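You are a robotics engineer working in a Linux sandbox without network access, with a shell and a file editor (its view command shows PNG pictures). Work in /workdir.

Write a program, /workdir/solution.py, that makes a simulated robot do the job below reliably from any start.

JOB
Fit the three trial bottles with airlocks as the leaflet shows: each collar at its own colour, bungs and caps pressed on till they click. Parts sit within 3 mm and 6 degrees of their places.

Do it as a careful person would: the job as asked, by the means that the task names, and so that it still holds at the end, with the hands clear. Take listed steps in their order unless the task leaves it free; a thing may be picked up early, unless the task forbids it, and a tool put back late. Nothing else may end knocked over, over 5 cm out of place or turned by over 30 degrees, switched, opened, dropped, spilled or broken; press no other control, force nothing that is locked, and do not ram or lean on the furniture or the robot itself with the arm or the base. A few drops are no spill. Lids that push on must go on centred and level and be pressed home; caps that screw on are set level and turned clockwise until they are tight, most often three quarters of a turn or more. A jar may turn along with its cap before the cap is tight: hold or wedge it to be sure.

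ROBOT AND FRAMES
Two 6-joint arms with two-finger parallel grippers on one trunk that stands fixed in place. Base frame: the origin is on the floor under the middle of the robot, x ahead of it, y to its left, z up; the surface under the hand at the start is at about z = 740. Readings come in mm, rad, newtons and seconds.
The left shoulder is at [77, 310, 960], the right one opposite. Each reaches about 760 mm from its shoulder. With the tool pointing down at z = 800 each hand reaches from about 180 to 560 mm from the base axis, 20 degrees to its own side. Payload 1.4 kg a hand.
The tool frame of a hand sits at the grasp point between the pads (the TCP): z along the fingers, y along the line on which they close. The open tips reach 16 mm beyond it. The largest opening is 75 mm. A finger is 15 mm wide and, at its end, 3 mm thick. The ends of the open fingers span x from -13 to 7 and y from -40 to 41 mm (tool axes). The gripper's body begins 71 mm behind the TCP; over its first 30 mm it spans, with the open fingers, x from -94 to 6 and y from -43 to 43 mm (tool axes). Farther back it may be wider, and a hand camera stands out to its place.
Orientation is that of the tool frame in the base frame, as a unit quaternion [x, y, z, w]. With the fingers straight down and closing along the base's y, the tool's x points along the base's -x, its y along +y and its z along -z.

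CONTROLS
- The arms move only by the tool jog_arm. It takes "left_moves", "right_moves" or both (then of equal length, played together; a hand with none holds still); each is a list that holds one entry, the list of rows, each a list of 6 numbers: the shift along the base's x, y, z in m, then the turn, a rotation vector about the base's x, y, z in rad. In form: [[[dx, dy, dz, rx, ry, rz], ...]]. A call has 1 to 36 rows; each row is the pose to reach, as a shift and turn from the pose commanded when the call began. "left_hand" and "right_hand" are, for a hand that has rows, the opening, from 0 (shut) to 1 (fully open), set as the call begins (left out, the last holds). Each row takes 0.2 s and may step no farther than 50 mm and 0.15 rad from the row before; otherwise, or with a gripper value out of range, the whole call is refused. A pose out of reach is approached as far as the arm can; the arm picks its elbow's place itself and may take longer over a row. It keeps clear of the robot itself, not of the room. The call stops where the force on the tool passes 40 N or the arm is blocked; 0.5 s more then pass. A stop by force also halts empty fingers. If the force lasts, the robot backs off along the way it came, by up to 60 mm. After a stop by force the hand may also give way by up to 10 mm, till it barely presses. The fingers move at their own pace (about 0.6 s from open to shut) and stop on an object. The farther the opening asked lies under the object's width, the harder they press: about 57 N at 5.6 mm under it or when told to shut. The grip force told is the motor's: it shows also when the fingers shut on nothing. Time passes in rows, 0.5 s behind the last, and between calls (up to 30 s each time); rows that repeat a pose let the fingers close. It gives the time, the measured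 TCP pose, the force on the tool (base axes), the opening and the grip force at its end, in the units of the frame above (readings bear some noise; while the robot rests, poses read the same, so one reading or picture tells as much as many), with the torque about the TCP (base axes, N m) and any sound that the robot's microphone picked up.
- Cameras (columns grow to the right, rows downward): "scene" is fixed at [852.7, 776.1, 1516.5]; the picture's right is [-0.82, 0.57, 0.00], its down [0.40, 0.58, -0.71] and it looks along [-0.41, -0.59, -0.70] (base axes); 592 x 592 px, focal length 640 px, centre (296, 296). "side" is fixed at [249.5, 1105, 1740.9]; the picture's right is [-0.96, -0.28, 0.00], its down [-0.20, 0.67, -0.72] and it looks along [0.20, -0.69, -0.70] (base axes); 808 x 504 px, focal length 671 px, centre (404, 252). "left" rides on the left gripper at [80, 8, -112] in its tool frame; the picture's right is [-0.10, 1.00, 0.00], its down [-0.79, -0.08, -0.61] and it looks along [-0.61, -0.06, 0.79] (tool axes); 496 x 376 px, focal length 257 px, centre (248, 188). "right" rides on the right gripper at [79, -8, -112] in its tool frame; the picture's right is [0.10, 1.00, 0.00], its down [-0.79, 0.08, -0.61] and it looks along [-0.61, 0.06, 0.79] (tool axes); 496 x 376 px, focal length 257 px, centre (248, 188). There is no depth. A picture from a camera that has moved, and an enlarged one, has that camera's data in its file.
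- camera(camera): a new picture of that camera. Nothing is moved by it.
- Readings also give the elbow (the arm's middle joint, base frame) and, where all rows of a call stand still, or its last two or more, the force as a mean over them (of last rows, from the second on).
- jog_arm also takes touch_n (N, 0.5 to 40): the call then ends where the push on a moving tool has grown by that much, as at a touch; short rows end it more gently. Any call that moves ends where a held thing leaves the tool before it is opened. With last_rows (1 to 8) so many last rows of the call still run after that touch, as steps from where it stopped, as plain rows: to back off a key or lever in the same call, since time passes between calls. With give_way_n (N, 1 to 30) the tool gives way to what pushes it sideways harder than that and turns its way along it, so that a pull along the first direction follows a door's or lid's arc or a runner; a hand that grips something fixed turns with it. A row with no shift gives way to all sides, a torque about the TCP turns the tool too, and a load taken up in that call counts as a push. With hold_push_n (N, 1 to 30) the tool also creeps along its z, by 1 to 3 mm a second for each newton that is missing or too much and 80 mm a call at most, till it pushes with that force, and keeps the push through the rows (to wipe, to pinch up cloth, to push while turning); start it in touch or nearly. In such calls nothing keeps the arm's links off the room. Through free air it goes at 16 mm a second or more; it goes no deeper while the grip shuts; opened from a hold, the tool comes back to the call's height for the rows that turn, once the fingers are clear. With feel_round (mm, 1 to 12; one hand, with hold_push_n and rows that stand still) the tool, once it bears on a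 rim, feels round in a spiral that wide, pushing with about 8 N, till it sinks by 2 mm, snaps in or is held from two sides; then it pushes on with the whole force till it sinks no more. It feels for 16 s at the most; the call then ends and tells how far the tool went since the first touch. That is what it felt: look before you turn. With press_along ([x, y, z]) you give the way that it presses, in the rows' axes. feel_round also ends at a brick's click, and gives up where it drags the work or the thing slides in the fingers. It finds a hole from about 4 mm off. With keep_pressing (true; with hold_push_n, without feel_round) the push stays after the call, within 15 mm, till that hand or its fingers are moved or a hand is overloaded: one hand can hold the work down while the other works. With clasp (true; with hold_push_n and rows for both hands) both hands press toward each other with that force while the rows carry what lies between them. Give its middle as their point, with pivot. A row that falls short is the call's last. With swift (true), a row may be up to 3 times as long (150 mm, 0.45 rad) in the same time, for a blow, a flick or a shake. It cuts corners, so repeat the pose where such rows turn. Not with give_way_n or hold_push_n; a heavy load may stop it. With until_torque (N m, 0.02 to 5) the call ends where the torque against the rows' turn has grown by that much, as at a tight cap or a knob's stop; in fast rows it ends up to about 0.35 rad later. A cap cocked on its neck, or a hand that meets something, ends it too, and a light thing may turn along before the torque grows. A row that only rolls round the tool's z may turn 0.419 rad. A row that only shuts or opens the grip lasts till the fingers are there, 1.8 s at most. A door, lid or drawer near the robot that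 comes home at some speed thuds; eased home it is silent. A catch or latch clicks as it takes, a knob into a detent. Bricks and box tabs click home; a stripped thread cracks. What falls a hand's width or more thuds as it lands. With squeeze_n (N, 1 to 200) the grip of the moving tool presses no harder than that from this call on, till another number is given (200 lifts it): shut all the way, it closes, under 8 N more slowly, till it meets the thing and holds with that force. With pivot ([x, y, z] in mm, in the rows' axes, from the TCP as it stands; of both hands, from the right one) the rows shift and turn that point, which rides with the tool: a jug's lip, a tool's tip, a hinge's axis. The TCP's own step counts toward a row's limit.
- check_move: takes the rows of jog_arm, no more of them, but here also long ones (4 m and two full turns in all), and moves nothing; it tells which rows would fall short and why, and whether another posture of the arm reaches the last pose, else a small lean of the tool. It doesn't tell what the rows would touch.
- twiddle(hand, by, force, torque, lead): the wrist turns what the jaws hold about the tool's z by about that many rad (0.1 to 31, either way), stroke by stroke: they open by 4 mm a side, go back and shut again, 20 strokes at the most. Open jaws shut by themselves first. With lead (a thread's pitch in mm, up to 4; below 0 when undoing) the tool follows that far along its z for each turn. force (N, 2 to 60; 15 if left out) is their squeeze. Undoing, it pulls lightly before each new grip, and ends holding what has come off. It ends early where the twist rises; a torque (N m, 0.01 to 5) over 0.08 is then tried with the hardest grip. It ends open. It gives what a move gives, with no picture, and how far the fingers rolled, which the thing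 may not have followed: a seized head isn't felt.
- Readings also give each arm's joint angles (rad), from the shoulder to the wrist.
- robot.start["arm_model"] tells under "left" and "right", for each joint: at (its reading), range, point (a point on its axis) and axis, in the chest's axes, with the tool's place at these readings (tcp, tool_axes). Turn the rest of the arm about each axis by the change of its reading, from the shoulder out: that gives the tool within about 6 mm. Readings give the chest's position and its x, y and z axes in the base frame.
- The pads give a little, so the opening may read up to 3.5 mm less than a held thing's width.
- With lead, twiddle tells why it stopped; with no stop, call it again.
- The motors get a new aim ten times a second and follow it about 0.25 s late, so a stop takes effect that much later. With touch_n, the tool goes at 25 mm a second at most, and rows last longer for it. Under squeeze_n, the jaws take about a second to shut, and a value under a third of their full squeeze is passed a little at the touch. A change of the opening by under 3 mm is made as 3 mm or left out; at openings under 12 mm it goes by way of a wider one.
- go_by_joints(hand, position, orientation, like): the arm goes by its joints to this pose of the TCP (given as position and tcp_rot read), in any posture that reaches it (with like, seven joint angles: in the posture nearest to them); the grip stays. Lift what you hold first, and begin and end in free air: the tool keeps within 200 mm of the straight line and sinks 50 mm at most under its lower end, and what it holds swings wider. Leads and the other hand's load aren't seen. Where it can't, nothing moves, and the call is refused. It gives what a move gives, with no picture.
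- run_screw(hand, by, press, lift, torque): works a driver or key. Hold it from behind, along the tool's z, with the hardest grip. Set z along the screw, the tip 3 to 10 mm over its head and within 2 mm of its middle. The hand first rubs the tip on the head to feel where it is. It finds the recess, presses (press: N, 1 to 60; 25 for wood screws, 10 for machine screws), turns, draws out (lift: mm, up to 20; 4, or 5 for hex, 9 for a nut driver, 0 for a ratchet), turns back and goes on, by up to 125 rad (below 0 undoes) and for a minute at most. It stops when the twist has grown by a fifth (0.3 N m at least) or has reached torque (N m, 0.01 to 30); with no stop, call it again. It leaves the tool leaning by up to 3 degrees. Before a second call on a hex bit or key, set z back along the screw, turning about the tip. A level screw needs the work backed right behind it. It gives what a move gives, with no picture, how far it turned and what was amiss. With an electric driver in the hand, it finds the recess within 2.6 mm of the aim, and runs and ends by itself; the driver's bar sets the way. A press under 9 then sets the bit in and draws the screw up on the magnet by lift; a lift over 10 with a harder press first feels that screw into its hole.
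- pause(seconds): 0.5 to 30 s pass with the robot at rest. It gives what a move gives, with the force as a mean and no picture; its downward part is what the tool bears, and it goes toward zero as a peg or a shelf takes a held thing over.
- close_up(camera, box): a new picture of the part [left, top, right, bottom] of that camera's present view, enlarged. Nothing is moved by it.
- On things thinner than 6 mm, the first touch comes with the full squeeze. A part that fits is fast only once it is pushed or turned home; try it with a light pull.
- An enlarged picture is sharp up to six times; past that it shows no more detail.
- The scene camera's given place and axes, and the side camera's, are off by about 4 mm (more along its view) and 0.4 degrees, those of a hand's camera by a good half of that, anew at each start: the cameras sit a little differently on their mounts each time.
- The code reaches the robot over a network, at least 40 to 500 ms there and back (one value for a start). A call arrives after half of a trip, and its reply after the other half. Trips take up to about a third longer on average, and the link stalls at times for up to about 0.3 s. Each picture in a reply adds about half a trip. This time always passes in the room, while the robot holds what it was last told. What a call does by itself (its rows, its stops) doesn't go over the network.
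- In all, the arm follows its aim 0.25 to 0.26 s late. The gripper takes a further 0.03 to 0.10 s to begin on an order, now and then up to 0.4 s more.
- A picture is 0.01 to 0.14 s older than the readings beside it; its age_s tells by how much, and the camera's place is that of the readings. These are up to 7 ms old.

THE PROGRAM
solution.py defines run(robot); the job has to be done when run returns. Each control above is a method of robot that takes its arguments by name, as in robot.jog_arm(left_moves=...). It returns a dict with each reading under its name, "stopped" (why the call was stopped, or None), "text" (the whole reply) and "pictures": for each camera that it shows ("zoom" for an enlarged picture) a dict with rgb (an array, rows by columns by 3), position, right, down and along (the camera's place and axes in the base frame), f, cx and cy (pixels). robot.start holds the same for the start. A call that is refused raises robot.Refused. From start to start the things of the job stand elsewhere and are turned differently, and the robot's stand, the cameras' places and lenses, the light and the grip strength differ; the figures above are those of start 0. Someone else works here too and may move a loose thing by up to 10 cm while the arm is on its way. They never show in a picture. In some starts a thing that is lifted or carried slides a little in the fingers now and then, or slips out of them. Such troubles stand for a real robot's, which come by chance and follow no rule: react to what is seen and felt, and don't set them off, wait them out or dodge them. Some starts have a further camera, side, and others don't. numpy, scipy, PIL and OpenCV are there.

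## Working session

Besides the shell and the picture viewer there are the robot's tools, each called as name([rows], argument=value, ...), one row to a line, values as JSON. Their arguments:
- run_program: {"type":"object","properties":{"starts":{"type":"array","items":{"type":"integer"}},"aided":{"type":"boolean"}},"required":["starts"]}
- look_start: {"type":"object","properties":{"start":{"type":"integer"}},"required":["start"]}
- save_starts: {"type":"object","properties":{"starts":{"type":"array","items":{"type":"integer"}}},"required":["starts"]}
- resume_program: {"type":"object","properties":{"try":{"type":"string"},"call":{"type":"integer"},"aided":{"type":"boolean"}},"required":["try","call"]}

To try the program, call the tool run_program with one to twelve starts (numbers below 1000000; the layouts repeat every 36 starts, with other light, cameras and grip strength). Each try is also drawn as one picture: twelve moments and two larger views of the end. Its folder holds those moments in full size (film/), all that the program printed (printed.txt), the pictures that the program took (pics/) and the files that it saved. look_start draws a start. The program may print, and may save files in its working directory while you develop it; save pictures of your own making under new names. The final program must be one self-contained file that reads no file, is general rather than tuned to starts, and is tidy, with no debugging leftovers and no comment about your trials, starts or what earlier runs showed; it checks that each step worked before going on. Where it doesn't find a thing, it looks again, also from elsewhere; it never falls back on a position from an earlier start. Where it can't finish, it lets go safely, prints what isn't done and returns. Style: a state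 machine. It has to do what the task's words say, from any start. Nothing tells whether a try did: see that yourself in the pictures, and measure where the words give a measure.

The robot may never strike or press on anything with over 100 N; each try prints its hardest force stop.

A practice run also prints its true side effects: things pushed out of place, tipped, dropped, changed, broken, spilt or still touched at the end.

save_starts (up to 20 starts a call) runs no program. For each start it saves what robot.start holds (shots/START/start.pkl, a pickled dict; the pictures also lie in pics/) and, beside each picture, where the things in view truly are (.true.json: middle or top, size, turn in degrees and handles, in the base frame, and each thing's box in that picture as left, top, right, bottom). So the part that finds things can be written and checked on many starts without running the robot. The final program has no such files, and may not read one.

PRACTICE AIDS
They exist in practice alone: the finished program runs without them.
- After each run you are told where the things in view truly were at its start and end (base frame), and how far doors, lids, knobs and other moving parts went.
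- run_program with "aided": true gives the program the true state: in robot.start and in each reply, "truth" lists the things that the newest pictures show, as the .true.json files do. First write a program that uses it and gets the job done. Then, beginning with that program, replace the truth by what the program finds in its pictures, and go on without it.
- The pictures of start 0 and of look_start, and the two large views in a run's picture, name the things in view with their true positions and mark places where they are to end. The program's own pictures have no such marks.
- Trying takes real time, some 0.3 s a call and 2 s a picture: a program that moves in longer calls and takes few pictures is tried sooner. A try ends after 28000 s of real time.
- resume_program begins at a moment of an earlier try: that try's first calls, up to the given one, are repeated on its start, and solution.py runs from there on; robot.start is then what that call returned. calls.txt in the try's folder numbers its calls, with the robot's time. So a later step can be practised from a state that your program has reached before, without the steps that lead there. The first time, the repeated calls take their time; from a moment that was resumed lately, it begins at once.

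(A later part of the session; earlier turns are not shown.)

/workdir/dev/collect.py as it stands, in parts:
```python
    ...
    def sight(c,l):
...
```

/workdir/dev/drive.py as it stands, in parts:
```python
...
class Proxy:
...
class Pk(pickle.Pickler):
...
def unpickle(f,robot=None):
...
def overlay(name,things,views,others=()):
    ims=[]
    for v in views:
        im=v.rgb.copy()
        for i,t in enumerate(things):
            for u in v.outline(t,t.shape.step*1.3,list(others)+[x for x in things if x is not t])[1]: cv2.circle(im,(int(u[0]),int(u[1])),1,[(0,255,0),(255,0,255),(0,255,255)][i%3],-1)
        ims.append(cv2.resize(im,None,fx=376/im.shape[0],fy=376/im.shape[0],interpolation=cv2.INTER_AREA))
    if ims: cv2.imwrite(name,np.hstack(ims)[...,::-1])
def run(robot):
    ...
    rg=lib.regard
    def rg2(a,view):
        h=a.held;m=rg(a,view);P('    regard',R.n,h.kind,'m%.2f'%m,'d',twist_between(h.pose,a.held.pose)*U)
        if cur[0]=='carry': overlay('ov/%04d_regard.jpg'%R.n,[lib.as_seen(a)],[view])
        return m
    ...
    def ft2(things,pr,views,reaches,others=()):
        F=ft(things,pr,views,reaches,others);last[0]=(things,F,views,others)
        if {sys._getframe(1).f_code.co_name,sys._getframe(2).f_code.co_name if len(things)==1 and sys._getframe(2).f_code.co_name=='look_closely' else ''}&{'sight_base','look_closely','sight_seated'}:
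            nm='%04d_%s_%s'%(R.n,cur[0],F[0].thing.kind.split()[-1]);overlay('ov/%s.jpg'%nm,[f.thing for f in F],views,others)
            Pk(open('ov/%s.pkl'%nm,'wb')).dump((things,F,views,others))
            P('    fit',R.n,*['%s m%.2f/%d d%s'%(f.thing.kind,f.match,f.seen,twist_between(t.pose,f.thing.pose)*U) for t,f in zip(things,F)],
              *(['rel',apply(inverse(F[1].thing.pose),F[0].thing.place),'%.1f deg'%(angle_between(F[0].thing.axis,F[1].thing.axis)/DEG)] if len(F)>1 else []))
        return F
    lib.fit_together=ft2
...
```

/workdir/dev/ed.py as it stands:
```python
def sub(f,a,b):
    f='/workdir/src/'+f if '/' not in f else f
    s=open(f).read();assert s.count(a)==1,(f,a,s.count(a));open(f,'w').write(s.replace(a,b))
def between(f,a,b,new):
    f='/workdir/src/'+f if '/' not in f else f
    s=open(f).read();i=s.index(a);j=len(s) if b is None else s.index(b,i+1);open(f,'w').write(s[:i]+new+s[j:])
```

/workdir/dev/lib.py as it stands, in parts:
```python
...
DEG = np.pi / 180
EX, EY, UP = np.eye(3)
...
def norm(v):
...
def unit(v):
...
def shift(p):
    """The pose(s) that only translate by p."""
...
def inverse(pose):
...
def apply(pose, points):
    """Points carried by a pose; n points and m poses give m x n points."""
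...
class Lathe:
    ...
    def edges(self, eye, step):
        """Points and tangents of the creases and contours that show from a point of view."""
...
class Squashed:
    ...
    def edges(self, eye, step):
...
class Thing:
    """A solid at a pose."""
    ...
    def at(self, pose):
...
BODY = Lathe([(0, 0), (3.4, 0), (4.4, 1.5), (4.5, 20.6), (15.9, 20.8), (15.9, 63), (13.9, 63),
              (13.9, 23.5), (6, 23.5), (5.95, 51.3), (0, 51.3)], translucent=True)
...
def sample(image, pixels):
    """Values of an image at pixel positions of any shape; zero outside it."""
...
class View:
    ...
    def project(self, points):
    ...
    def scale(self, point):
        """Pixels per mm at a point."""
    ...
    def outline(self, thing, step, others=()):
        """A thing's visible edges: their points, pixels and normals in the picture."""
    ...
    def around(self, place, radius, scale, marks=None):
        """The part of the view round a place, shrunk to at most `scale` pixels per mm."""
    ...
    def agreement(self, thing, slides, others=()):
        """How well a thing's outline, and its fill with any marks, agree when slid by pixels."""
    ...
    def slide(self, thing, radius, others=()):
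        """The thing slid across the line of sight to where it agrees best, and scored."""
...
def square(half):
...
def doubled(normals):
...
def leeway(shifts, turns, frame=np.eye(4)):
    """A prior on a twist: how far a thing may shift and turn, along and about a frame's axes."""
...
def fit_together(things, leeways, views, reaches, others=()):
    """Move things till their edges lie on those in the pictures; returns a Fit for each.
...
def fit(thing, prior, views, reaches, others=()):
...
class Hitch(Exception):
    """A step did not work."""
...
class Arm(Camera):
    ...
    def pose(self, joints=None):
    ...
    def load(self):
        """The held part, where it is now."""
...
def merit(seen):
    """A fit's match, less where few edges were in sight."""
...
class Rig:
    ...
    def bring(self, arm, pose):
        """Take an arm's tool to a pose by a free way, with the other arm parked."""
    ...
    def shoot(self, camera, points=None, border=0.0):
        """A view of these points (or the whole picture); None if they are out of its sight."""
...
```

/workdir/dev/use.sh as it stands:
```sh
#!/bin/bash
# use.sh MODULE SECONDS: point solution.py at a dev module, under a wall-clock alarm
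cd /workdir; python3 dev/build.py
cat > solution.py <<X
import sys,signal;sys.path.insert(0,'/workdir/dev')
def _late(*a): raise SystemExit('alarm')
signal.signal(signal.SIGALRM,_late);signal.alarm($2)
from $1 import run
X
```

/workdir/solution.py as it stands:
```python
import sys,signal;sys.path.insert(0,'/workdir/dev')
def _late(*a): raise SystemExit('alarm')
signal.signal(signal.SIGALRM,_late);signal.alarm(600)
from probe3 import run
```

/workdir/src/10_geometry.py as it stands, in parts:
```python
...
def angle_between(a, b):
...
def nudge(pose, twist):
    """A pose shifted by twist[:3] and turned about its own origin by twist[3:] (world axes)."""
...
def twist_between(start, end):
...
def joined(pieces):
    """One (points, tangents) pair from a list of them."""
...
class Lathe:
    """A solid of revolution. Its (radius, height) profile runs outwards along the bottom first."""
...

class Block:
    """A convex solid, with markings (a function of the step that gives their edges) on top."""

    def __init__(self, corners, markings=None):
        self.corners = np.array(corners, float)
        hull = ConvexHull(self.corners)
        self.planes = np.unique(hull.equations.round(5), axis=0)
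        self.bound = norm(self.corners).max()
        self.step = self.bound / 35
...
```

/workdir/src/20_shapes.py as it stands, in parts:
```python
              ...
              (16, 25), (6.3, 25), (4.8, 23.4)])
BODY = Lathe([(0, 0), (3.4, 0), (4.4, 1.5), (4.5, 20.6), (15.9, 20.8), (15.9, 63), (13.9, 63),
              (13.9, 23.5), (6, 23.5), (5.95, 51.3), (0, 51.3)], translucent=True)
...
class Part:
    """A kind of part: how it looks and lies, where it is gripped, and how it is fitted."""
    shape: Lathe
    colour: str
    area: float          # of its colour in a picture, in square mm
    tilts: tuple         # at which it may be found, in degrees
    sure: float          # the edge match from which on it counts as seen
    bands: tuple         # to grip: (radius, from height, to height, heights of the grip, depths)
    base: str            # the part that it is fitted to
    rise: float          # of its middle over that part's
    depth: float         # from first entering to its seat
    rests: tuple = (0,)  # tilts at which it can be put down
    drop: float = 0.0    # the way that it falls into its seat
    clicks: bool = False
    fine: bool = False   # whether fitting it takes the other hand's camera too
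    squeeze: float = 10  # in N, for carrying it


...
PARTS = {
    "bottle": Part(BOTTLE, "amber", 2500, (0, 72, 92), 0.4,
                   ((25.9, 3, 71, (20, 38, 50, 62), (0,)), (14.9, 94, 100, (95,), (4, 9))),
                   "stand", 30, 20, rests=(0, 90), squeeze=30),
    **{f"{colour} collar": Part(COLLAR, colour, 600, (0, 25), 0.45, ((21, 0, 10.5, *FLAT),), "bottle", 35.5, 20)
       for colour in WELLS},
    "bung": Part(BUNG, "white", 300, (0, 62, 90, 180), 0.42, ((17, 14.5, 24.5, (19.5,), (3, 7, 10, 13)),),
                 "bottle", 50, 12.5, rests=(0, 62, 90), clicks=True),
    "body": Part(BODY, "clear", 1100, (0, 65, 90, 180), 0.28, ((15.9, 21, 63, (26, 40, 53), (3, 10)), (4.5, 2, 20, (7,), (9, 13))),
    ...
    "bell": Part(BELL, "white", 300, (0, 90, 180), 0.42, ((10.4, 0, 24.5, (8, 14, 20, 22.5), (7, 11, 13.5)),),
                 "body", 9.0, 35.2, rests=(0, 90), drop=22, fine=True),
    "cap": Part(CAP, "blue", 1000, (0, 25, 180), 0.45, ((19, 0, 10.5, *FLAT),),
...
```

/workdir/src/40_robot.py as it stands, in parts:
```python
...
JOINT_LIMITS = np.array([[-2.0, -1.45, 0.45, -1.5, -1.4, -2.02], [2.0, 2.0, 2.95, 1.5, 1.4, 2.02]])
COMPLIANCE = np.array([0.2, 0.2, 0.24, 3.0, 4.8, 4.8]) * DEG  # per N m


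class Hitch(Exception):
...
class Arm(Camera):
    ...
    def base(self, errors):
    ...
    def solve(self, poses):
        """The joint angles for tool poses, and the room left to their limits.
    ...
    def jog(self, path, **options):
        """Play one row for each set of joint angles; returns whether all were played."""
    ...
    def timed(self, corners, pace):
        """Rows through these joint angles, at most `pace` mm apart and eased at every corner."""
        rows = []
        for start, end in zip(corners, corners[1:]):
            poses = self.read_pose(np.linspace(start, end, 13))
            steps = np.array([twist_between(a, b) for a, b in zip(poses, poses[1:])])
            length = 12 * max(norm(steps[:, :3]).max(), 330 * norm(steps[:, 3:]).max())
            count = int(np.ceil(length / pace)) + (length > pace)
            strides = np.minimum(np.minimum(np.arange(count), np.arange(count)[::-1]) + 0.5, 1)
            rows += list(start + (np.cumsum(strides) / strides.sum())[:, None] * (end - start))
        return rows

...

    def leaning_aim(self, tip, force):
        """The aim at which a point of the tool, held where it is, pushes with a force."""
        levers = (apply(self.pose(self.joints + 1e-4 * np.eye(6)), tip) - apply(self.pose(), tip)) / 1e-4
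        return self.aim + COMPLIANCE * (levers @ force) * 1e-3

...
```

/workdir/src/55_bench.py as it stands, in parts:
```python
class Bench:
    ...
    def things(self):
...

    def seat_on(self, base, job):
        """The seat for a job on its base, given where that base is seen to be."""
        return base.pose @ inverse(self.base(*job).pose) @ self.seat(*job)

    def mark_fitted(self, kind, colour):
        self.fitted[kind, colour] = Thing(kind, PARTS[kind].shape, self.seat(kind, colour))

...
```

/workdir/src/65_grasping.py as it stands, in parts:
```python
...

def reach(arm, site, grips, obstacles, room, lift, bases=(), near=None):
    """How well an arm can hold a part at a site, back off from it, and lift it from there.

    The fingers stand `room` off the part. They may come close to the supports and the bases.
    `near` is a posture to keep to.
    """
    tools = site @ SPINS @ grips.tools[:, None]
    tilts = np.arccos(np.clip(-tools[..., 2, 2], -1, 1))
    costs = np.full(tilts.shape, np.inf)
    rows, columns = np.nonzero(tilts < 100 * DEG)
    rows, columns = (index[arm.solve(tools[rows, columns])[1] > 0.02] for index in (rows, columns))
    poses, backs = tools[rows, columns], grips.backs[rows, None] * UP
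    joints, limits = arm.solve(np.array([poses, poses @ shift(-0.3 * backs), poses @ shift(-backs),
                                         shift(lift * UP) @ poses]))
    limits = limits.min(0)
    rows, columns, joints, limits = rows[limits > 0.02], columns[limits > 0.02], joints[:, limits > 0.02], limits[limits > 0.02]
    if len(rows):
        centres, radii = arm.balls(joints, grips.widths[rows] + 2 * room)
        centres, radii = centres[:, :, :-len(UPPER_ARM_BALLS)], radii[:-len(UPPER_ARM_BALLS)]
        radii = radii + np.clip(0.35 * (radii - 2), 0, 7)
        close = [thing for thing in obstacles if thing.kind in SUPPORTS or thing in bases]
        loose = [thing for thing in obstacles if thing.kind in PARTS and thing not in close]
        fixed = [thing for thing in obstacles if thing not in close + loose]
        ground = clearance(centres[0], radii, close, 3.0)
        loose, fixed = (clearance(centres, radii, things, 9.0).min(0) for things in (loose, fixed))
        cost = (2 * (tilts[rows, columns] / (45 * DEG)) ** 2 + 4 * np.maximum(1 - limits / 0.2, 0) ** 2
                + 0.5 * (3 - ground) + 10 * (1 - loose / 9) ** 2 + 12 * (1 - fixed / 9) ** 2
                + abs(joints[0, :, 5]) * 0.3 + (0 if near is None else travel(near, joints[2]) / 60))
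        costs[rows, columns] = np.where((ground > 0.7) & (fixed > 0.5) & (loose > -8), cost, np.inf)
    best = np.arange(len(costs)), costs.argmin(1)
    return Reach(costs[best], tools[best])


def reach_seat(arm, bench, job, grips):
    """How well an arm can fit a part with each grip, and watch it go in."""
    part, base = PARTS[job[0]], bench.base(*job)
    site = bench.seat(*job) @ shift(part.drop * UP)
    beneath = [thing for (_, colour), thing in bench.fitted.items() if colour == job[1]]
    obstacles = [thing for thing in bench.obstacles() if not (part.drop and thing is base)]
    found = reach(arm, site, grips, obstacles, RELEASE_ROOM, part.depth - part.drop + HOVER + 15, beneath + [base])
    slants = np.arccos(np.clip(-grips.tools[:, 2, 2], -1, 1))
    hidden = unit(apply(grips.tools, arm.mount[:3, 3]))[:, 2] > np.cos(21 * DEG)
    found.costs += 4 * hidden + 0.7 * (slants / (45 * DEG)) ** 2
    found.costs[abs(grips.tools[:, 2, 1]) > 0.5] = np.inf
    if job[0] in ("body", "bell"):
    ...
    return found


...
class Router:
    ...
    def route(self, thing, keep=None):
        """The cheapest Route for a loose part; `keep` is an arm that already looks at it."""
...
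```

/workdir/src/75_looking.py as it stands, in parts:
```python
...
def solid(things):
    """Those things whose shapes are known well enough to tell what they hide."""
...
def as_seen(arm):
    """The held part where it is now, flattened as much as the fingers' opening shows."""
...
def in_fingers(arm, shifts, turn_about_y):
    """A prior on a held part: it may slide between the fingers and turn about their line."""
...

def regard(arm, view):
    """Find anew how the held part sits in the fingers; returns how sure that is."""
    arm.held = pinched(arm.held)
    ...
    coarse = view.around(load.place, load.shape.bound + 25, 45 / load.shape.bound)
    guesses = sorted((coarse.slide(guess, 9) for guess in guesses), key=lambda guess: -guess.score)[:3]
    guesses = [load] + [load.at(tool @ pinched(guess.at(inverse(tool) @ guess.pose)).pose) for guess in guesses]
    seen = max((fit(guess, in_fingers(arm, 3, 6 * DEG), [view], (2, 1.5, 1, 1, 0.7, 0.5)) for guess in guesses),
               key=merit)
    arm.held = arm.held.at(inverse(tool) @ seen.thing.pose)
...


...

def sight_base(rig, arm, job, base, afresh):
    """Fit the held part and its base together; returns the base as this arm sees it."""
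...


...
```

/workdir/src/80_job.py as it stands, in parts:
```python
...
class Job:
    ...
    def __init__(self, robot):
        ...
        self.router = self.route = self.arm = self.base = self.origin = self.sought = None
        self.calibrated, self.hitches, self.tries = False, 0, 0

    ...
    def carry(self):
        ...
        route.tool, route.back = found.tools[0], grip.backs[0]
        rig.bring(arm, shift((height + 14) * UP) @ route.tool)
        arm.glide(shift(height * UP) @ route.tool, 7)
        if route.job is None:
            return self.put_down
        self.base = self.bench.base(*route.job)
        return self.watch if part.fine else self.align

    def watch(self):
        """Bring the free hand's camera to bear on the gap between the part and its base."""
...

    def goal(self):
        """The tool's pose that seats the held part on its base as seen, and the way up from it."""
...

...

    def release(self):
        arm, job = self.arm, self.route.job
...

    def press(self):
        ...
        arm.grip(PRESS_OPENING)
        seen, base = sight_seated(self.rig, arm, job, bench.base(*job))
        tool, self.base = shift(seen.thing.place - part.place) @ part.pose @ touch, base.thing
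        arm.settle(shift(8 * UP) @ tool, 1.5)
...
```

View /workdir/tmp/a.png

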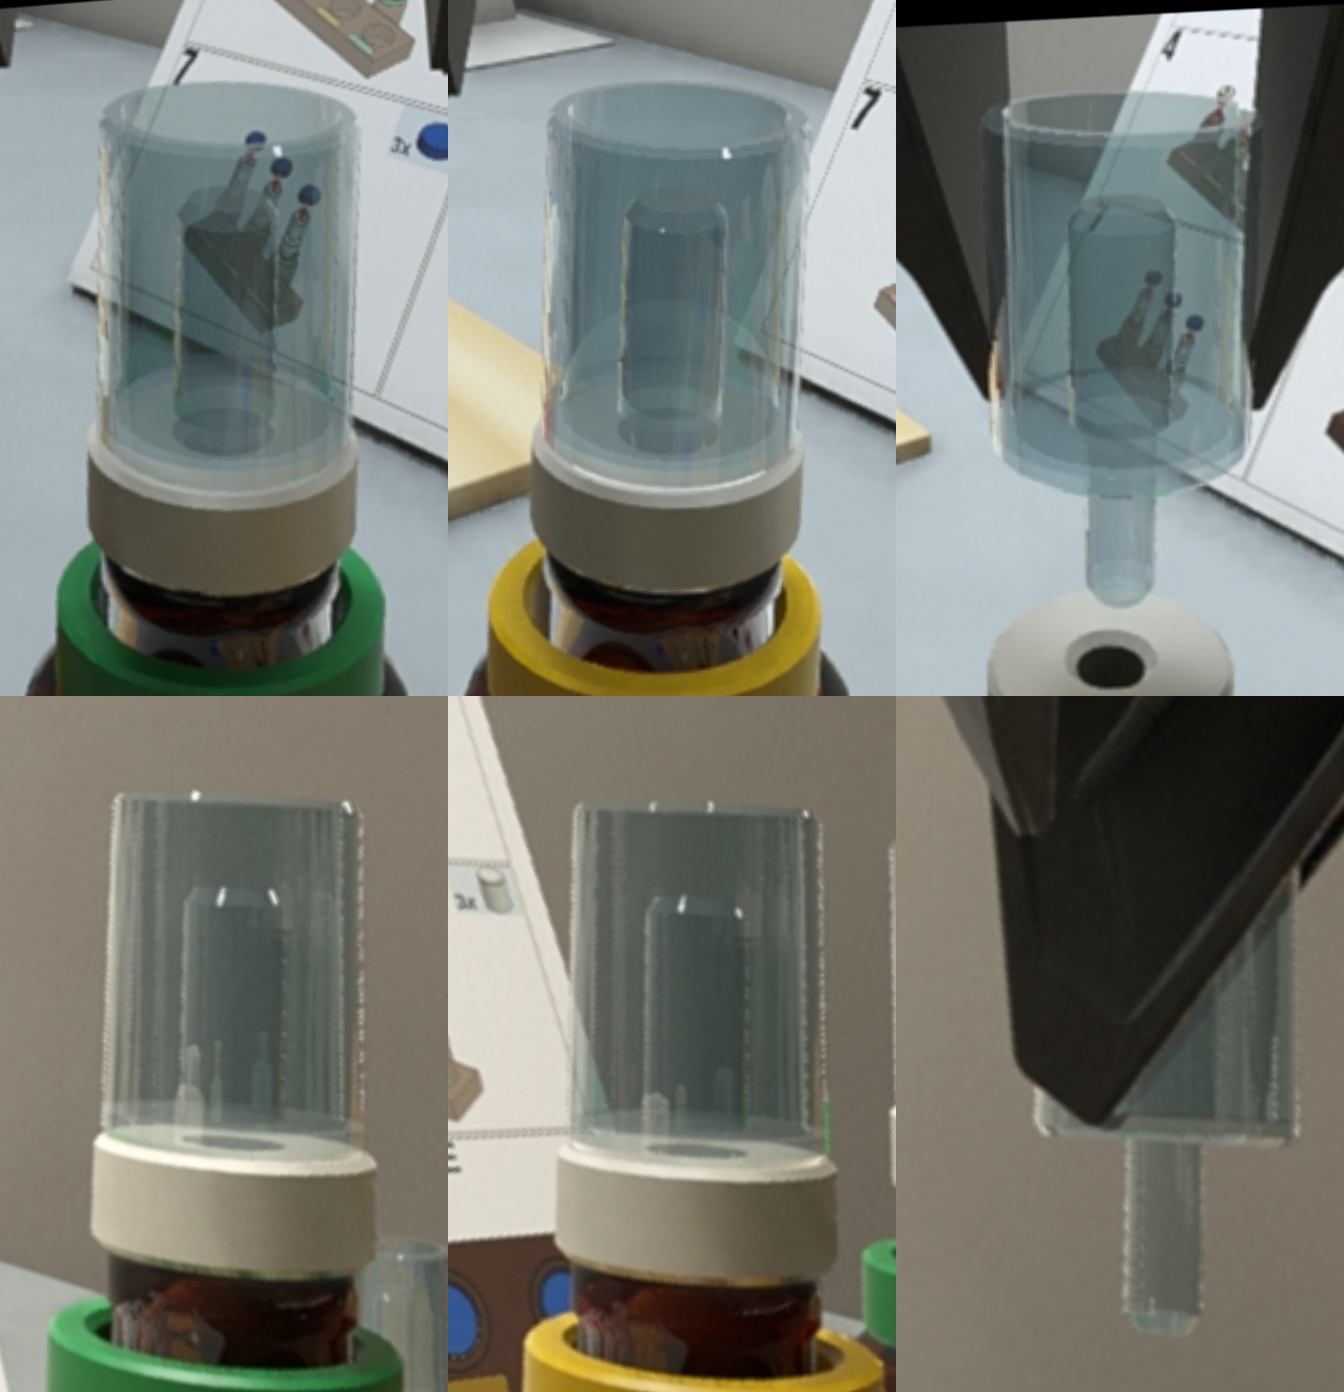

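```bash
cd /workdir/dev; python3 - <<'X'
import json,glob
d=json.load(open(sorted(glob.glob('/workdir/shots/7/*scene*.true.json')+glob.glob('/workdir/shots/7/pics/*scene*.true.json'))[0]))
d=d if isinstance(d,list) else d.get('things',d)
seen=set()
for t in d:
    n=t.get('name')
    if n not in seen: seen.add(n);print({k:v for k,v in t.items() if k!='box'})
X
cat > t_b.py <<'X'
from drive import *
import glob
np.set_printoptions(precision=2,suppress=True,linewidth=200)
D=[]
for f in sorted(glob.glob('/workdir/runs/025_start7/ov/*body.pkl')):
    th,F,V,O=unpickle(f)
    for k,v in enumerate(V[:2]):
        if v.size[0]==592: continue
        t=F[0].thing;v.doubt=.01
        O2=list(O)+[x.thing for x in F[1:]]
        if k: t=v.around(t.place,55,2.5).slide(t,9,O2)
        r=fit(t,leeway(3,2*DEG),[v],(1.5,1,.7,.5),O2)
        D.append((r.thing,v,O2));print(f[-22:],k,'%.2f'%r.match,end='; ')
pickle.dump(None,open('/dev/null','wb'))
Pk(open('/workdir/tmp/bodyviews.pkl','wb')).dump(D)
def prof(sh,D):
    offs=np.arange(-2,2.01,.4);acc={}
    for t,v,O in D:
        t=Thing('b',sh,t.pose)
        P,px,n=v.outline(t,1.,O);L=apply(inverse(t.pose),P);rz=np.c_[norm(L[:,:2]),L[:,2]]
        tang=t.edges(v.eye,1.)
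        s=v.scale(t.place)
        dc=cdist(rz,sh.start);corner=dc.min(1)<1e-3
        seg=np.argmin([norm(rz-a)+norm(rz-b)-norm(b-a) for a,b in zip(sh.start,sh.end)],axis=0)
        out=unit(L*[1,1,0])@t.pose[:3,:3].T
        for i in range(len(P)):
            key=('c',dc[i].argmin()) if corner[i] else ('s',seg[i])
            d=t.axis if corner[i] else out[i]
            g=(v.project(P[i]+d)-px[i])@n[i]/s
            if abs(g)<.7: continue
            a=sample(v.directions,px[i]+offs[:,None]*g*s*n[i])@doubled(n[i])
            acc.setdefault(key,[]).append(a)
    print(offs)
    for k in sorted(acc): print(k,sh.start[k[1]]+[0,sh.height/2],len(acc[k]),np.mean(acc[k],0))
print();prof(BODY,D)
X
python3 t_b.py
```

```text
{'name': 'trial bottle stand', 'centre': [473.0, 154.0, 755.0], 'size': [256.0, 88.0, 30.0], 'yaw': -78.0, 'tilt': 0, 'foot_top_z': [740.0, 770.0]}
{'name': 'amber bottle', 'centre': [613.0, 531.0, 800.0], 'size': [52.0, 52.0, 100.0], 'yaw': -95.0, 'tilt': 0, 'foot_top_z': [750.0, 850.0]}
{'name': 'red collar', 'centre': [532.0, 464.0, 755.0], 'size': [42.0, 42.0, 11.0], 'yaw': -4.0, 'tilt': 0, 'foot_top_z': [750.0, 761.0]}
{'name': 'airlock body', 'centre': [515.0, -179.0, 781.0], 'size': [32.0, 32.0, 63.0], 'yaw': -145.0, 'tilt': 0, 'foot_top_z': [750.0, 813.0]}
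{'name': 'airlock bell', 'centre': [449.0, -17.0, 763.0], 'size': [21.0, 21.0, 26.0], 'yaw': 164.0, 'tilt': 0, 'foot_top_z': [750.0, 775.0]}
{'name': 'yellow collar', 'centre': [514.0, 377.0, 755.0], 'size': [42.0, 42.0, 11.0], 'yaw': -95.0, 'tilt': 0, 'foot_top_z': [750.0, 761.0]}
{'name': 'green collar', 'centre': [541.0, 551.0, 755.0], 'size': [42.0, 42.0, 11.0], 'yaw': -126.0, 'tilt': 0, 'foot_top_z': [750.0, 761.0]}
{'name': 'bung', 'centre': [429.0, 536.0, 763.0], 'size': [34.0, 34.0, 25.0], 'yaw': 90.0, 'tilt': 0, 'foot_top_z': [750.0, 775.0]}
{'name': 'airlock cap', 'centre': [359.0, -55.0, 745.0], 'size': [38.0, 38.0, 11.0], 'yaw': -34.0, 'tilt': 0, 'foot_top_z': [740.0, 751.0]}
0346_approach_body.pkl 0 0.45; ov/0358_align_body.pkl 0 0.42; ov/0358_align_body.pkl 1 0.40; ov/0362_align_body.pkl 0 0.41; ov/0362_align_body.pkl 1 0.40; ov/0366_align_body.pkl 0 0.40; ov/0366_align_body.pkl 1 0.47; ov/0370_align_body.pkl 0 0.40; ov/0370_align_body.pkl 1 0.47; ov/0375_align_body.pkl 0 0.43; ov/0375_align_body.pkl 1 0.36; ov/0379_align_body.pkl 0 0.37; ov/0379_align_body.pkl 1 0.42; ov/0383_align_body.pkl 0 0.36; ov/0383_align_body.pkl 1 0.34; ov/0387_align_body.pkl 0 0.41; ov/0387_align_body.pkl 1 0.42; ov/0391_align_body.pkl 0 0.38; ov/0391_align_body.pkl 1 0.28; ov/0400_check_body.pkl 0 0.34; ov/0400_check_body.pkl 1 0.40; 0405_approach_body.pkl 0 0.53; ov/0416_align_body.pkl 0 0.51; ov/0416_align_body.pkl 1 0.42; ov/0420_align_body.pkl 0 0.52; ov/0420_align_body.pkl 1 0.39; ov/0424_align_body.pkl 0 0.53; ov/0424_align_body.pkl 1 0.43; ov/0428_align_body.pkl 0 0.50; ov/0428_align_body.pkl 1 0.38; ov/0432_align_body.pkl 0 0.51; ov/0432_align_body.pkl 1 0.41; ov/0441_check_body.pkl 0 0.33; ov/0441_check_body.pkl 1 0.50; 
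[-2.  -1.6 -1.2 -0.8 -0.4 -0.   0.4  0.8  1.2  1.6  2. ]
('c', np.int64(1)) [3.4 0. ] 482 [ 0.51  0.4   0.28  0.21  0.21  0.25  0.31  0.31  0.22  0.09 -0.01]
('c', np.int64(2)) [4.4 1.5] 628 [ 0.21  0.27  0.27  0.18  0.09  0.03 -0.05 -0.11 -0.16 -0.21 -0.24]
('c', np.int64(3)) [ 4.5 20.6] 735 [-0.18 -0.18 -0.13  0.03  0.27  0.35  0.35  0.42  0.46  0.45  0.37]
('c', np.int64(4)) [15.9 20.8] 2588 [-0.09 -0.05  0.02  0.16  0.27  0.32  0.33  0.35  0.27  0.16  0.13]
('c', np.int64(5)) [15.9 63. ] 1680 [ 0.06  0.26  0.32  0.43  0.58  0.61  0.5   0.23  0.02 -0.03 -0.06]
('c', np.int64(6)) [13.9 63. ] 1618 [ 0.13  0.3   0.36  0.45  0.63  0.71  0.62  0.31  0.1   0.02 -0.01]
('c', np.int64(7)) [13.9 23.5] 2408 [ 0.36  0.38  0.3   0.24  0.33  0.4   0.3   0.06 -0.08 -0.1  -0.1 ]
('c', np.int64(8)) [ 6.  23.5] 1101 [ 0.42  0.43  0.37  0.33  0.45  0.52  0.4   0.17 -0.   -0.06 -0.07]
('c', np.int64(9)) [ 5.95 51.3 ] 663 [ 0.11  0.05 -0.03 -0.02  0.07  0.22  0.26  0.17  0.05 -0.02 -0.07]
('s', np.int64(1)) [3.4 0. ] 116 [-0.06 -0.07 -0.06 -0.01  0.1   0.19  0.24  0.25  0.28  0.35  0.25]
('s', np.int64(2)) [4.4 1.5] 1142 [ 0.09  0.18  0.28  0.41  0.58  0.73  0.66  0.37  0.04 -0.09 -0.12]
('s', np.int64(4)) [15.9 20.8] 1637 [0.55 0.55 0.59 0.65 0.7  0.67 0.59 0.53 0.36 0.17 0.09]
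('s', np.int64(6)) [13.9 63. ] 1970 [0.28 0.39 0.51 0.56 0.64 0.68 0.67 0.65 0.65 0.68 0.68]
('s', np.int64(8)) [ 6.  23.5] 1457 [0.06 0.11 0.19 0.29 0.4  0.58 0.62 0.43 0.21 0.12 0.11]
```

```bash
cd /workdir/dev; cat > e.py <<'X'
from ed import *
sub('40_robot.py','count = int(np.ceil(length / pace)) + (length > pace)','count = int(length / pace) + 1 + (length > pace)')
sub('40_robot.py','''    def leaning_aim(self''','''    def descend(self, pose):
        """Come down on a pose with every joint running one way, so that each lags as it did last time."""
        joints, above = self.solve(np.array([pose, shift(18 * UP) @ pose]))[0]
        run_up = np.where(above - joints > -0.1 * DEG, 1, -1) * np.maximum(abs(above - joints), RUN_UP)
        aim = self.aim + joints - self.joints
        return self.jog(self.timed([self.aim, aim + run_up, aim + run_up], 12)
                        + self.timed([aim + run_up, aim, aim], 5))

    def creep(self, way, pace=4.0):
        """Go on in a straight line, keeping the lag that the joints have."""
        poses = shift(np.outer(np.linspace(0, 1, int(norm(way) / pace) + 2), way)) @ self.pose()
        aims = self.aim + self.solve(poses)[0] - self.joints
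        return self.jog([*aims[1:], aims[-1]])

    def leaning_aim(self''')
sub('40_robot.py','''* DEG  # per N m
''','''* DEG  # per N m
RUN_UP = np.array([0.4, 0.9, 1.4, 1.8, 1.4, 1.4]) * DEG       # takes up the friction's slack
''')
X
python3 e.py; cat > probe3.py <<'X'
from drive import *
import glob
np.set_printoptions(precision=2,suppress=True,linewidth=200)
def run(robot):
    R=Proxy(robot);job,name,R.n=unpickle('/workdir/runs/025_start7/ck/0413_align.pkl',R)
    arm=job.arm;rig=job.rig;out=open('out.txt','w');base=job.base;rng=np.random.default_rng(1);L=[]
    P0=shift(8*UP)@arm.pose();print(arm.play/DEG,arm.joints,file=out)
    def look():
        nonlocal base
        v=rig.shoot(arm,base.corners,10);v.doubt=.05
        b=v.around(base.place,45,1.5).slide(base,7)
        return fit(b,leeway(3,.01*DEG),[v],(2,1.5,1,.7,.5),[arm.load()]).thing.place
    p0=look();base=base.at(shift(p0-base.place)@base.pose)
    for m in ('descend','creep'):
        E=[];V=[]
        for k in range(7):
            T=shift(np.r_[rng.uniform(-2,2,2),0])@P0;q=arm.solve(T)[0]
            arm.descend(T)
            if m=='creep':
                T=shift(-12*UP)@arm.pose();q=arm.solve(T)[0];arm.creep(-12*UP)
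            e=arm.pose()[:3,3]-T[:3,3];v=p0-look();E.append(e);V.append(v)
            print(m,'read err',e,'joint',(arm.joints-q)/DEG,'true-read',v,file=out)
        E=np.array(E)[1:];V=np.array(V)[1:];print('==',m,'read sd',E.std(0),'true-read sd',V.std(0),'true sd',(E+V).std(0),file=out)
X
./use.sh probe3 400
```

```text
(no output)
```

resume_program(try="025_start7", call=413)

```text
start 7: the program ran to its end; ended at 686 s after 36 calls; force stops 0; side effects: trial lock1 is still touched; picture: runs/027_start7/film.png
truly, at the start (base frame, mm): trial bottle stand middle [473.0, 154.0, 755.0], turned -78.0 degrees; amber bottle middle [613.0, 531.0, 800.0], turned -95.0 degrees; red collar middle [532.0, 464.0, 755.0], turned -4.0 degrees; airlock body middle [515.0, -179.0, 781.0], turned -145.0 degrees; airlock bell middle [449.0, -17.0, 763.0], turned 164.0 degrees; amber bottle middle [648.0, 450.0, 800.0], turned 104.0 degrees; yellow collar middle [514.0, 377.0, 755.0], turned -95.0 degrees; airlock body middle [667.0, -225.0, 771.0], turned 88.0 degrees; airlock bell middle [445.0, -129.0, 763.0], turned 156.0 degrees; amber bottle middle [623.0, 341.0, 800.0], turned -140.0 degrees; green collar middle [541.0, 551.0, 755.0], turned -126.0 degrees; airlock body middle [677.0, -178.0, 771.0], turned 177.0 degrees; airlock bell middle [654.0, -31.0, 753.0], turned -172.0 degrees; bung middle [429.0, 536.0, 763.0], turned 90.0 degrees; airlock cap middle [359.0, -55.0, 745.0], turned -34.0 degrees; bung middle [442.0, 464.0, 763.0], turned -95.0 degrees
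truly, at the end (base frame, mm): trial bottle stand middle [473.0, 154.0, 755.0], turned -78.0 degrees; amber bottle middle [460.0, 238.0, 800.0], turned -127.0 degrees; red collar middle [461.0, 237.0, 835.0], turned 39.0 degrees; airlock body middle [493.0, 73.0, 872.0], turned -120.0 degrees; airlock bell middle [449.0, -17.0, 763.0], turned 164.0 degrees; amber bottle middle [493.0, 73.0, 800.0], turned 110.0 degrees; yellow collar middle [478.0, 154.0, 835.0], turned 117.0 degrees; airlock body middle [474.0, 151.0, 903.0], turned 86.0 degrees; airlock bell middle [445.0, -129.0, 763.0], turned 156.0 degrees; amber bottle middle [478.0, 155.0, 800.0], turned -158.0 degrees; green collar middle [494.0, 73.0, 835.0], turned -159.0 degrees; airlock body middle [677.0, -178.0, 771.0], turned 177.0 degrees; airlock bell middle [654.0, -31.0, 753.0], turned -172.0 degrees; bung middle [460.0, 238.0, 850.0], turned -17.0 degrees; airlock cap middle [359.0, -55.0, 745.0], turned -34.0 degrees; bung middle [493.0, 73.0, 850.0], turned -146.0 degrees
```

```bash
cd /workdir; cat runs/027*/out.txt
```

```text
[0.08 0.37 0.33 0.76 0.41 0.6 ] [0.86 0.92 0.87 0.55 0.1  0.07]
descend read err [-0.2  -0.16  0.79] joint [-0.    0.01 -0.23  0.31  0.24  0.96] true-read [-0.04 -0.52  0.26]
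descend read err [-0.25  0.12 -1.03] joint [-0.02  0.05  0.09 -0.08 -0.2  -0.05] true-read [-0.36  0.16 -0.43]
descend read err [ 0.28  0.47 -0.27] joint [ 0.13 -0.06  0.28 -0.42  0.46  0.04] true-read [-0.53  0.31 -0.34]
descend read err [0.83 0.09 5.08] joint [-0.17  0.1  -1.25  1.   -0.41 -0.  ] true-read [-0.47  0.21  0.81]
descend read err [-0.72 -1.3  -4.93] joint [ 0.01 -0.09  1.1  -0.66  0.18  0.17] true-read [-0.34  0.1  -0.25]
descend read err [-0.28 -0.2  -0.09] joint [ 0.01 -0.26  0.55 -0.4  -0.09 -0.35] true-read [-0.04 -0.29 -0.31]
descend read err [-0.37  1.1   2.6 ] joint [ 0.01  0.45 -1.52  1.21 -0.26  0.17] true-read [-0.64  0.24  0.11]
== descend read sd [0.5  0.73 3.1 ] true-read sd [0.19 0.19 0.43] true sd [0.48 0.82 3.45]
creep read err [-0.55  0.01  0.59] joint [ 0.03 -0.29  0.48 -0.32 -0.03  0.03] true-read [-0.24  0.1   0.04]
creep read err [-0.33  0.85  1.57] joint [ 0.08  0.11 -0.55  0.41  0.   -0.09] true-read [ 0.3  -0.39  1.12]
creep read err [-0.34 -0.21 -0.3 ] joint [ 0.01 -0.12  0.29 -0.17  0.01  0.01] true-read [-0.41  0.    0.04]
creep read err [ 0.05 -0.71 -0.39] joint [-0.05 -0.18  0.42 -0.25 -0.04 -0.04] true-read [-0.44  0.21  0.1 ]
creep read err [-0.17 -1.1  -2.69] joint [-0.06 -0.32  1.2  -0.89 -0.04 -0.04] true-read [-0.49  0.19 -0.02]
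creep read err [0.36 0.21 0.6 ] joint [-0.05  0.03 -0.14  0.02 -0.14 -0.04] true-read [-0.33  0.02  0.38]
creep read err [ 0.15 -0.53 -1.1 ] joint [-0.05 -0.1   0.43 -0.34 -0.03 -0.03] true-read [-0.5  -0.13  0.1 ]
== creep read sd [0.26 0.64 1.33] true-read sd [0.28 0.2  0.39] true sd [0.29 0.48 1.66]
```

```bash
cd /workdir/dev; cat > e.py <<'X'
from ed import *
sub('10_geometry.py','''class Block:''','''class Stack:
    """Things that move as one solid."""

    def __init__(self, things):
        self.things, self.corners = things, np.vstack([thing.corners for thing in things])
        self.bound, self.step = norm(self.corners).max(), min(thing.shape.step for thing in things)

    def edges(self, eye, step):
        pieces = [thing.edges(eye, step) for thing in self.things]
        for i, other in itertools.permutations(range(len(pieces)), 2):
            shows = ~self.things[other].hides(pieces[i][0], eye)
            pieces[i] = pieces[i][0][shows], pieces[i][1][shows]
        return joined(pieces)

    def hides(self, points, eye):
        return np.any([thing.hides(points, eye) for thing in self.things], axis=0)


class Block:''')
between('20_shapes.py','BODY = Lathe','BELL =','''BODY = Lathe([(0, 0), (3.2, 0), (4.5, 1.6), (4.5, 21), (15.7, 21), (15.95, 22), (15.95, 62), (15.4, 63), (14, 63),
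              (14, 23.5), (6.1, 23.5), (6.1, 49.8), (4.7, 51.7), (0, 51.7)], translucent=True, crease=40 * DEG)
''')
sub('75_looking.py','def regard(arm, view):','def regard(arm, view, others=()):')
sub('75_looking.py','coarse.slide(guess, 9) for','coarse.slide(guess, 9, others) for')
sub('75_looking.py','''[view], (2, 1.5, 1, 1, 0.7, 0.5)) for guess in guesses),
               key=merit)''','''[view], (2, 1.5, 1, 1, 0.7, 0.5), others)
                for guess in guesses), key=merit)''')
between('75_looking.py','def sight_base',None,'''def footing(bench, job, pose):
    """A job's base at a pose, in one with the bung if it stands on it; and the other fitted parts."""
    base = bench.base(*job)
    firm = [base, bench.fitted["bung", job[1]]] if base.kind == "body" else [base]
    shape = Stack([thing.at(inverse(base.pose) @ thing.pose) for thing in firm])
    return Thing(base.kind, shape, pose), [thing.at(shift(pose[:3, 3] - base.place) @ thing.pose)
                                           for key, thing in bench.fitted.items() if key != job and thing not in firm]


def ranged(part, base, eye, view, others):
    """The part moved along its line from an eye, to where a view across that line shows it by its base."""
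    ways = np.arange(-9, 9.1, 0.6)[:, None] * unit(part.place - eye)
    coarse = view.around(base.place, norm(part.place - base.place) + part.shape.bound + 20, 2.0)
    slides = square(int(2.5 * view.doubt * coarse.scale(base.place)))
    on_base = coarse.agreement(base, slides, others + [part])
    likeliest = np.argsort(-on_base)[:15]
    slides = slides[likeliest] + (coarse.project(part.place + ways) - coarse.project(part.place))[:, None]
    on_part = coarse.agreement(part, slides.reshape(-1, 2), others + [base]).reshape(len(ways), -1)
    scores = (on_part + on_base[likeliest]).max(1) - 0.001 * norm(ways) ** 2
    return part.at(shift(ways[scores.argmax()]) @ part.pose)


def fit_on_base(rig, part, prior, base, views, others):
    """The Fits of a part and its base in all views, from where the first view has them."""
    if rig.watcher is not None and len(views) > 1:
        part = ranged(part, base, views[0].eye, views[1], others)
    return fit_together([part, base], [prior, leeway(3, DEG)], views, (2, 1.5, 1, 0.7, 0.5), others)


def locate_base(base, view, middle, others):
    """A base as one view shows it, with the search kept near a point."""
    coarse = view.around(middle, min(base.shape.bound, 60) + 30, 1.5)
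    return fit(coarse.slide(base, 9, others), leeway(3, DEG), [view], (2.5, 1.5, 1), others).thing


def sight_base(rig, arm, job, pose):
    """Fit the held part and its base together; returns the base's pose as this arm sees it."""
    (base, others), load = footing(rig.bench, job, pose), arm.load()
    seat = load.at(rig.bench.seat_on(pose, job))
    views = rig.views(arm, np.vstack([load.corners, seat.corners - 22 * UP]), 10)
    base = locate_base(base, views[0], seat.place - 15 * UP, others + [load])
    regard(arm, views[0], others + [base])
    load, base = fit_on_base(rig, as_seen(arm), in_fingers(arm, 1.5, 3 * DEG), base, views, others)
    arm.held = arm.held.at(inverse(arm.pose()) @ load.thing.pose)
    if merit(base) < 0.2:
        raise Hitch(f"the {base.thing.kind} for the {job[0]} is not where it was")
    return base.thing.pose


def sight_seated(rig, arm, job, pose):
    """Fit a part that has been let go on its seat together with its base; returns both Fits."""
    base, others = footing(rig.bench, job, pose)
    part = Thing(job[0], PARTS[job[0]].shape, rig.bench.seat_on(pose, job))
    views = rig.views(arm, np.vstack([part.corners, part.corners - 22 * UP]), 12)
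    both = Thing("both", Stack([thing.at(inverse(part.pose) @ thing.pose) for thing in (part, base)]), part.pose)
    moved = locate_base(both, views[0], part.place, others).pose @ inverse(part.pose)
    part, base = (thing.at(moved @ thing.pose) for thing in (part, base))
    return fit_on_base(rig, part, leeway(3, 4 * DEG), base, views, others)
''')
between('55_bench.py','    def seat_on','    def mark_fitted','''    def seat_on(self, pose, job):
        """The seat for a job, given the pose in which its base is seen."""
        return pose @ inverse(self.base(*job).pose) @ self.seat(*job)

''')
between('80_job.py','        rig.bring(arm, shift((height + 14)','    def watch','''        rig.bring(arm, shift((height + 14) * UP) @ route.tool)
        arm.descend(shift(height * UP) @ route.tool)
        if route.job is None:
            return self.put_down
        self.base = self.bench.base(*route.job).pose
        return self.watch if part.fine else self.align

''')
between('80_job.py','    def goal','    def release','''    def gauge(self):
        """Look how far the held part's foot is beside and above its seat, and how much it leans."""
        arm, job = self.arm, self.route.job
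        self.base = sight_base(self.rig, arm, job, self.base)
        part = inverse(self.bench.seat_on(self.base, job)) @ arm.load().pose
        foot = -arm.held.shape.height / 2 * UP
        off = apply(part, foot) - foot
        return norm(off[:2]), off[2], angle_between(part[:3, 2], UP)

    def goal(self, height):
        """The tool's pose that holds the part straight over its seat, as last seen."""
        seat, load = self.bench.seat_on(self.base, self.route.job) @ shift(height * UP), self.arm.load()
        seated = nudge(load.pose, np.r_[seat[:3, 3] - load.place, np.cross(load.axis, seat[:3, 2])])
        return seated @ inverse(self.arm.held.pose)

    def align(self):
        """Bring the part to just over its seat, by sight."""
        part = PARTS[self.arm.held.kind]
        for look in range(9):
            beside, self.above, lean = self.gauge()
            if beside < 0.6 + 0.1 * look and lean < (2 + 0.3 * look) * DEG and 1 < self.above - part.depth < 13:
                return self.insert
            self.arm.descend(self.goal(part.depth + 7))
        raise Hitch(f"the {self.arm.held.kind} could not be aimed at its seat")

    def insert(self):
        """Lower the part into its seat, stage by stage; if it is held up, lift it and aim again."""
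        arm, part = self.arm, PARTS[self.arm.held.kind]
        for _ in range(4):
            end = max(part.drop + 1.5 * part.clicks, min(self.above, part.depth + 2) - 11)
            way = self.above - end
            arm.creep(-way * self.base[:3, 2])
            beside, self.above, lean = self.gauge()
            if beside > 3.5 or lean > 9 * DEG:
                break
            if self.above < part.drop + part.near:
                return self.release
            if self.above - end > 4.5:
                break
        self.tries += 1
        arm.creep((part.depth + 14 - self.above) * UP, 7)
        if self.tries > 3:
            raise Hitch(f"the {arm.held.kind} would not go in")
        arm.descend(self.goal(part.depth + 9))
        return self.align if self.rig.watcher else self.watch

''')
sub('80_job.py','sight_seated(self.rig, arm, job, bench.base(*job))','sight_seated(self.rig, arm, job, bench.base(*job).pose)')
sub('80_job.py','@ part.pose @ touch, base.thing','@ part.pose @ touch, base.thing.pose')
sub('80_job.py','self.calibrated, self.hitches, self.tries = False, 0, 0','self.calibrated, self.hitches, self.tries, self.above = False, 0, 0, 0.0')
sub('20_shapes.py','''    clicks: bool''','''    near: float = 4.5    # how near to that it has to be to be let go
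    clicks: bool''')
sub('20_shapes.py','rests=(0, 62, 90), clicks=True','rests=(0, 62, 90), near=6, clicks=True')
sub('20_shapes.py','drop=22, fine=True','drop=22, near=2.5, fine=True')
sub('65_grasping.py','bases=(), near=None):','bases=(), near=None, reserve=0.2):')
sub('65_grasping.py','''`near` is a posture to keep to.''','''`near` is a posture to keep to, and `reserve` the room that the joints should have left.''')
sub('65_grasping.py','''    limits = limits.min(0)
    rows, columns, joints, limits = rows[limits > 0.02], columns[limits > 0.02], joints[:, limits > 0.02], limits[limits > 0.02]
''','''    usable = limits.min(0) > 0.1 * reserve
    rows, columns, joints, limits = rows[usable], columns[usable], joints[:, usable], limits.min(0)[usable]
''')
sub('65_grasping.py','4 * np.maximum(1 - limits / 0.2, 0) ** 2','25 * reserve * np.maximum(1 - limits / reserve, 0) ** 2')
sub('65_grasping.py','''HOVER + 15, beneath + [base])''','''HOVER + 15, beneath + [base],
                  reserve=0.4)''')
sub('/workdir/dev/drive.py','def rg2(a,view):','def rg2(a,view,others=()):')
sub('/workdir/dev/drive.py',"m=rg(a,view);P(","m=rg(a,view,others)\n        if cur[0]=='carry' or norm(twist_between(h.pose,a.held.pose)*U)>3: P(")
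sub('/workdir/dev/drive.py',"{'sight_base','look_closely','sight_seated'}","{'fit_on_base','look_closely'}")
sub('/workdir/dev/drive.py',"""[1]: cv2.circle(im,(int(u[0]),int(u[1]))""","""[1]:
                sl=getattr(v,'_slack',np.zeros(3));u=u+sl[:2]*v.scale(t.place)+sl[2]*(u-v.project(t.place));cv2.circle(im,(int(u[0]),int(u[1]))""")
sub('/workdir/dev/drive.py',"def run(robot):","""_ee=lib.edge_equations
def _ee2(thing,view,slack,reach,others): view._slack=slack;return _ee(thing,view,slack,reach,others)
lib.edge_equations=_ee2
def run(robot):""")
between('/workdir/dev/drive.py',"            P('    fit'","        return F","""            P('    fit',R.n,*['%s m%.2f/%d'%(f.thing.kind,merit(f),f.seen) for t,f in zip(things,F)],
              *(['d',twist_between(things[0].pose,F[0].thing.pose)*U] if len(F)==1 else ['rel',apply(inverse(job.bench.seat_on(F[1].thing.pose,job.route.job)),F[0].thing.place),'%.1f deg'%(angle_between(F[0].thing.axis,F[1].thing.axis)/DEG),'base',F[1].thing.place-job.bench.base(*job.route.job).place,'%.1f'%(angle_between(UP,F[1].thing.axis)/DEG)]))
""")
X
python3 e.py; python3 build.py; cat > t_b.py <<'X'
from drive import *
import glob,types
rig=types.SimpleNamespace(watcher=1)
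for f in sorted(glob.glob('/workdir/runs/025_start7/ov/*[nk]_body.pkl')):
    th,F,V,O=unpickle(f);O=list(O);out=[]
    for d in (-6,0,6):
        p=F[0].thing;p=p.at(shift(d*unit(p.place-V[0].eye))@p.pose);t0=time.time()
        a,b=fit_on_base(rig,p,leeway(1.5,2*DEG),F[1].thing,V,O)
        out.append('%s %.2f %.2f'%(apply(inverse(b.thing.pose),apply(a.thing.pose,-31.5*UP)),a.match,b.match))
    print(f[-19:-9],apply(inverse(F[1].thing.pose),apply(F[0].thing.pose,-31.5*UP)),'|',*out,'%.1f'%(time.time()-t0))
    overlay('/workdir/tmp/o_%s.jpg'%f[-19:-15],[a.thing,b.thing],V,O)
cv2.imwrite('/workdir/tmp/m.jpg',np.vstack([cv2.imread('/workdir/tmp/o_%04d.jpg'%n)[:,:992] for n in (370,432,441)]))
X
python3 t_b.py
```

```text
0358_align [ 3.1 -3.  27.8] | [ 3.  -3.  27.5] 0.41 0.59 [ 3.  -3.  27.5] 0.41 0.59 [ 3.  -3.  27.5] 0.41 0.59 0.3
0362_align [ 0.5 -1.  17.8] | [ 0.4 -0.8 17.4] 0.41 0.54 [ 0.3 -0.7 16.6] 0.35 0.58 [ 0.3 -0.7 16.6] 0.35 0.58 0.3
0366_align [-0.8  3.4 20.2] | [-0.4  2.9 20.1] 0.38 0.60 [-0.2  2.7 21.1] 0.41 0.58 [-0.4  2.9 20.1] 0.38 0.59 0.3
0370_align [-1.1 -0.2 17.9] | [-0.5 -1.  18. ] 0.33 0.59 [-0.5 -1.  18. ] 0.33 0.59 [-0.5 -1.  18. ] 0.33 0.59 0.4
0375_align [ 2.5 -5.6 26. ] | [ 3.7 -7.7 27.2] 0.40 0.58 [ 3.7 -7.7 27.2] 0.40 0.58 [ 3.7 -7.7 27.2] 0.39 0.58 0.3
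0379_align [ 1.9  0.2 18.2] | [ 2.4 -0.8 18.2] 0.30 0.62 [ 2.4 -0.8 18.2] 0.30 0.62 [ 2.4 -0.8 18.2] 0.30 0.62 0.3
0383_align [ 0.4 -2.5 18.5] | [ 1.5 -3.4 18.6] 0.37 0.46 [ 1.1 -3.1 18.4] 0.37 0.48 [ 1.1 -3.1 18.4] 0.37 0.48 0.4
0387_align [-2.2  0.2 18.9] | [ 0.7 -3.  20.4] 0.36 0.50 [-1.1 -1.2 18.9] 0.38 0.50 [-2.2 -0.2 18.7] 0.38 0.49 0.4
0391_align [-1.3 -1.5 17.5] | [-1.3 -1.5 17.4] 0.36 0.58 [-1.3 -1.5 17.4] 0.36 0.58 [-1.3 -1.5 17.4] 0.36 0.58 0.4
0400_check [-0.2 -0.2 -9.8] | [ 1.1 -1.1 -9.2] 0.33 0.54 [ -1.   -0.4 -10. ] 0.37 0.39 [ 1.6  1.1 -9.5] 0.37 0.54 0.4
0416_align [-0.  -4.4 26.5] | [ 0.6 -4.9 26.9] 0.44 0.61 [ 0.6 -4.9 26.9] 0.44 0.60 [ 0.6 -4.9 26.9] 0.44 0.60 0.3
0420_align [ 0.2 -1.  19.6] | [ 0.6 -1.2 20.6] 0.47 0.59 [ 0.6 -1.2 20.6] 0.47 0.59 [ 0.5 -1.2 20.7] 0.48 0.58 0.4
0424_align [-1.1  3.6 21.8] | [-0.3  2.8 22.8] 0.47 0.60 [-0.3  2.8 22.8] 0.47 0.60 [-0.3  2.8 22.8] 0.47 0.59 0.3
0428_align [ 1.2 -1.2 16.2] | [ 1.3 -1.3 15.9] 0.44 0.56 [ 1.3 -1.3 15.9] 0.44 0.56 [ 1.3 -1.3 15.9] 0.44 0.56 0.4
0432_align [ 2.4  0.7 15.4] | [ 2.5  0.5 15.1] 0.48 0.56 [ 2.5  0.5 15.1] 0.48 0.56 [ 2.5  0.5 15.1] 0.48 0.56 0.3
0441_check [ 1.2  0.3 -9.5] | [ 1.4  0.8 -9.8] 0.33 0.53 [ 1.4  0.8 -9.8] 0.33 0.53 [ 1.4  0.8 -9.8] 0.33 0.53 0.4
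```

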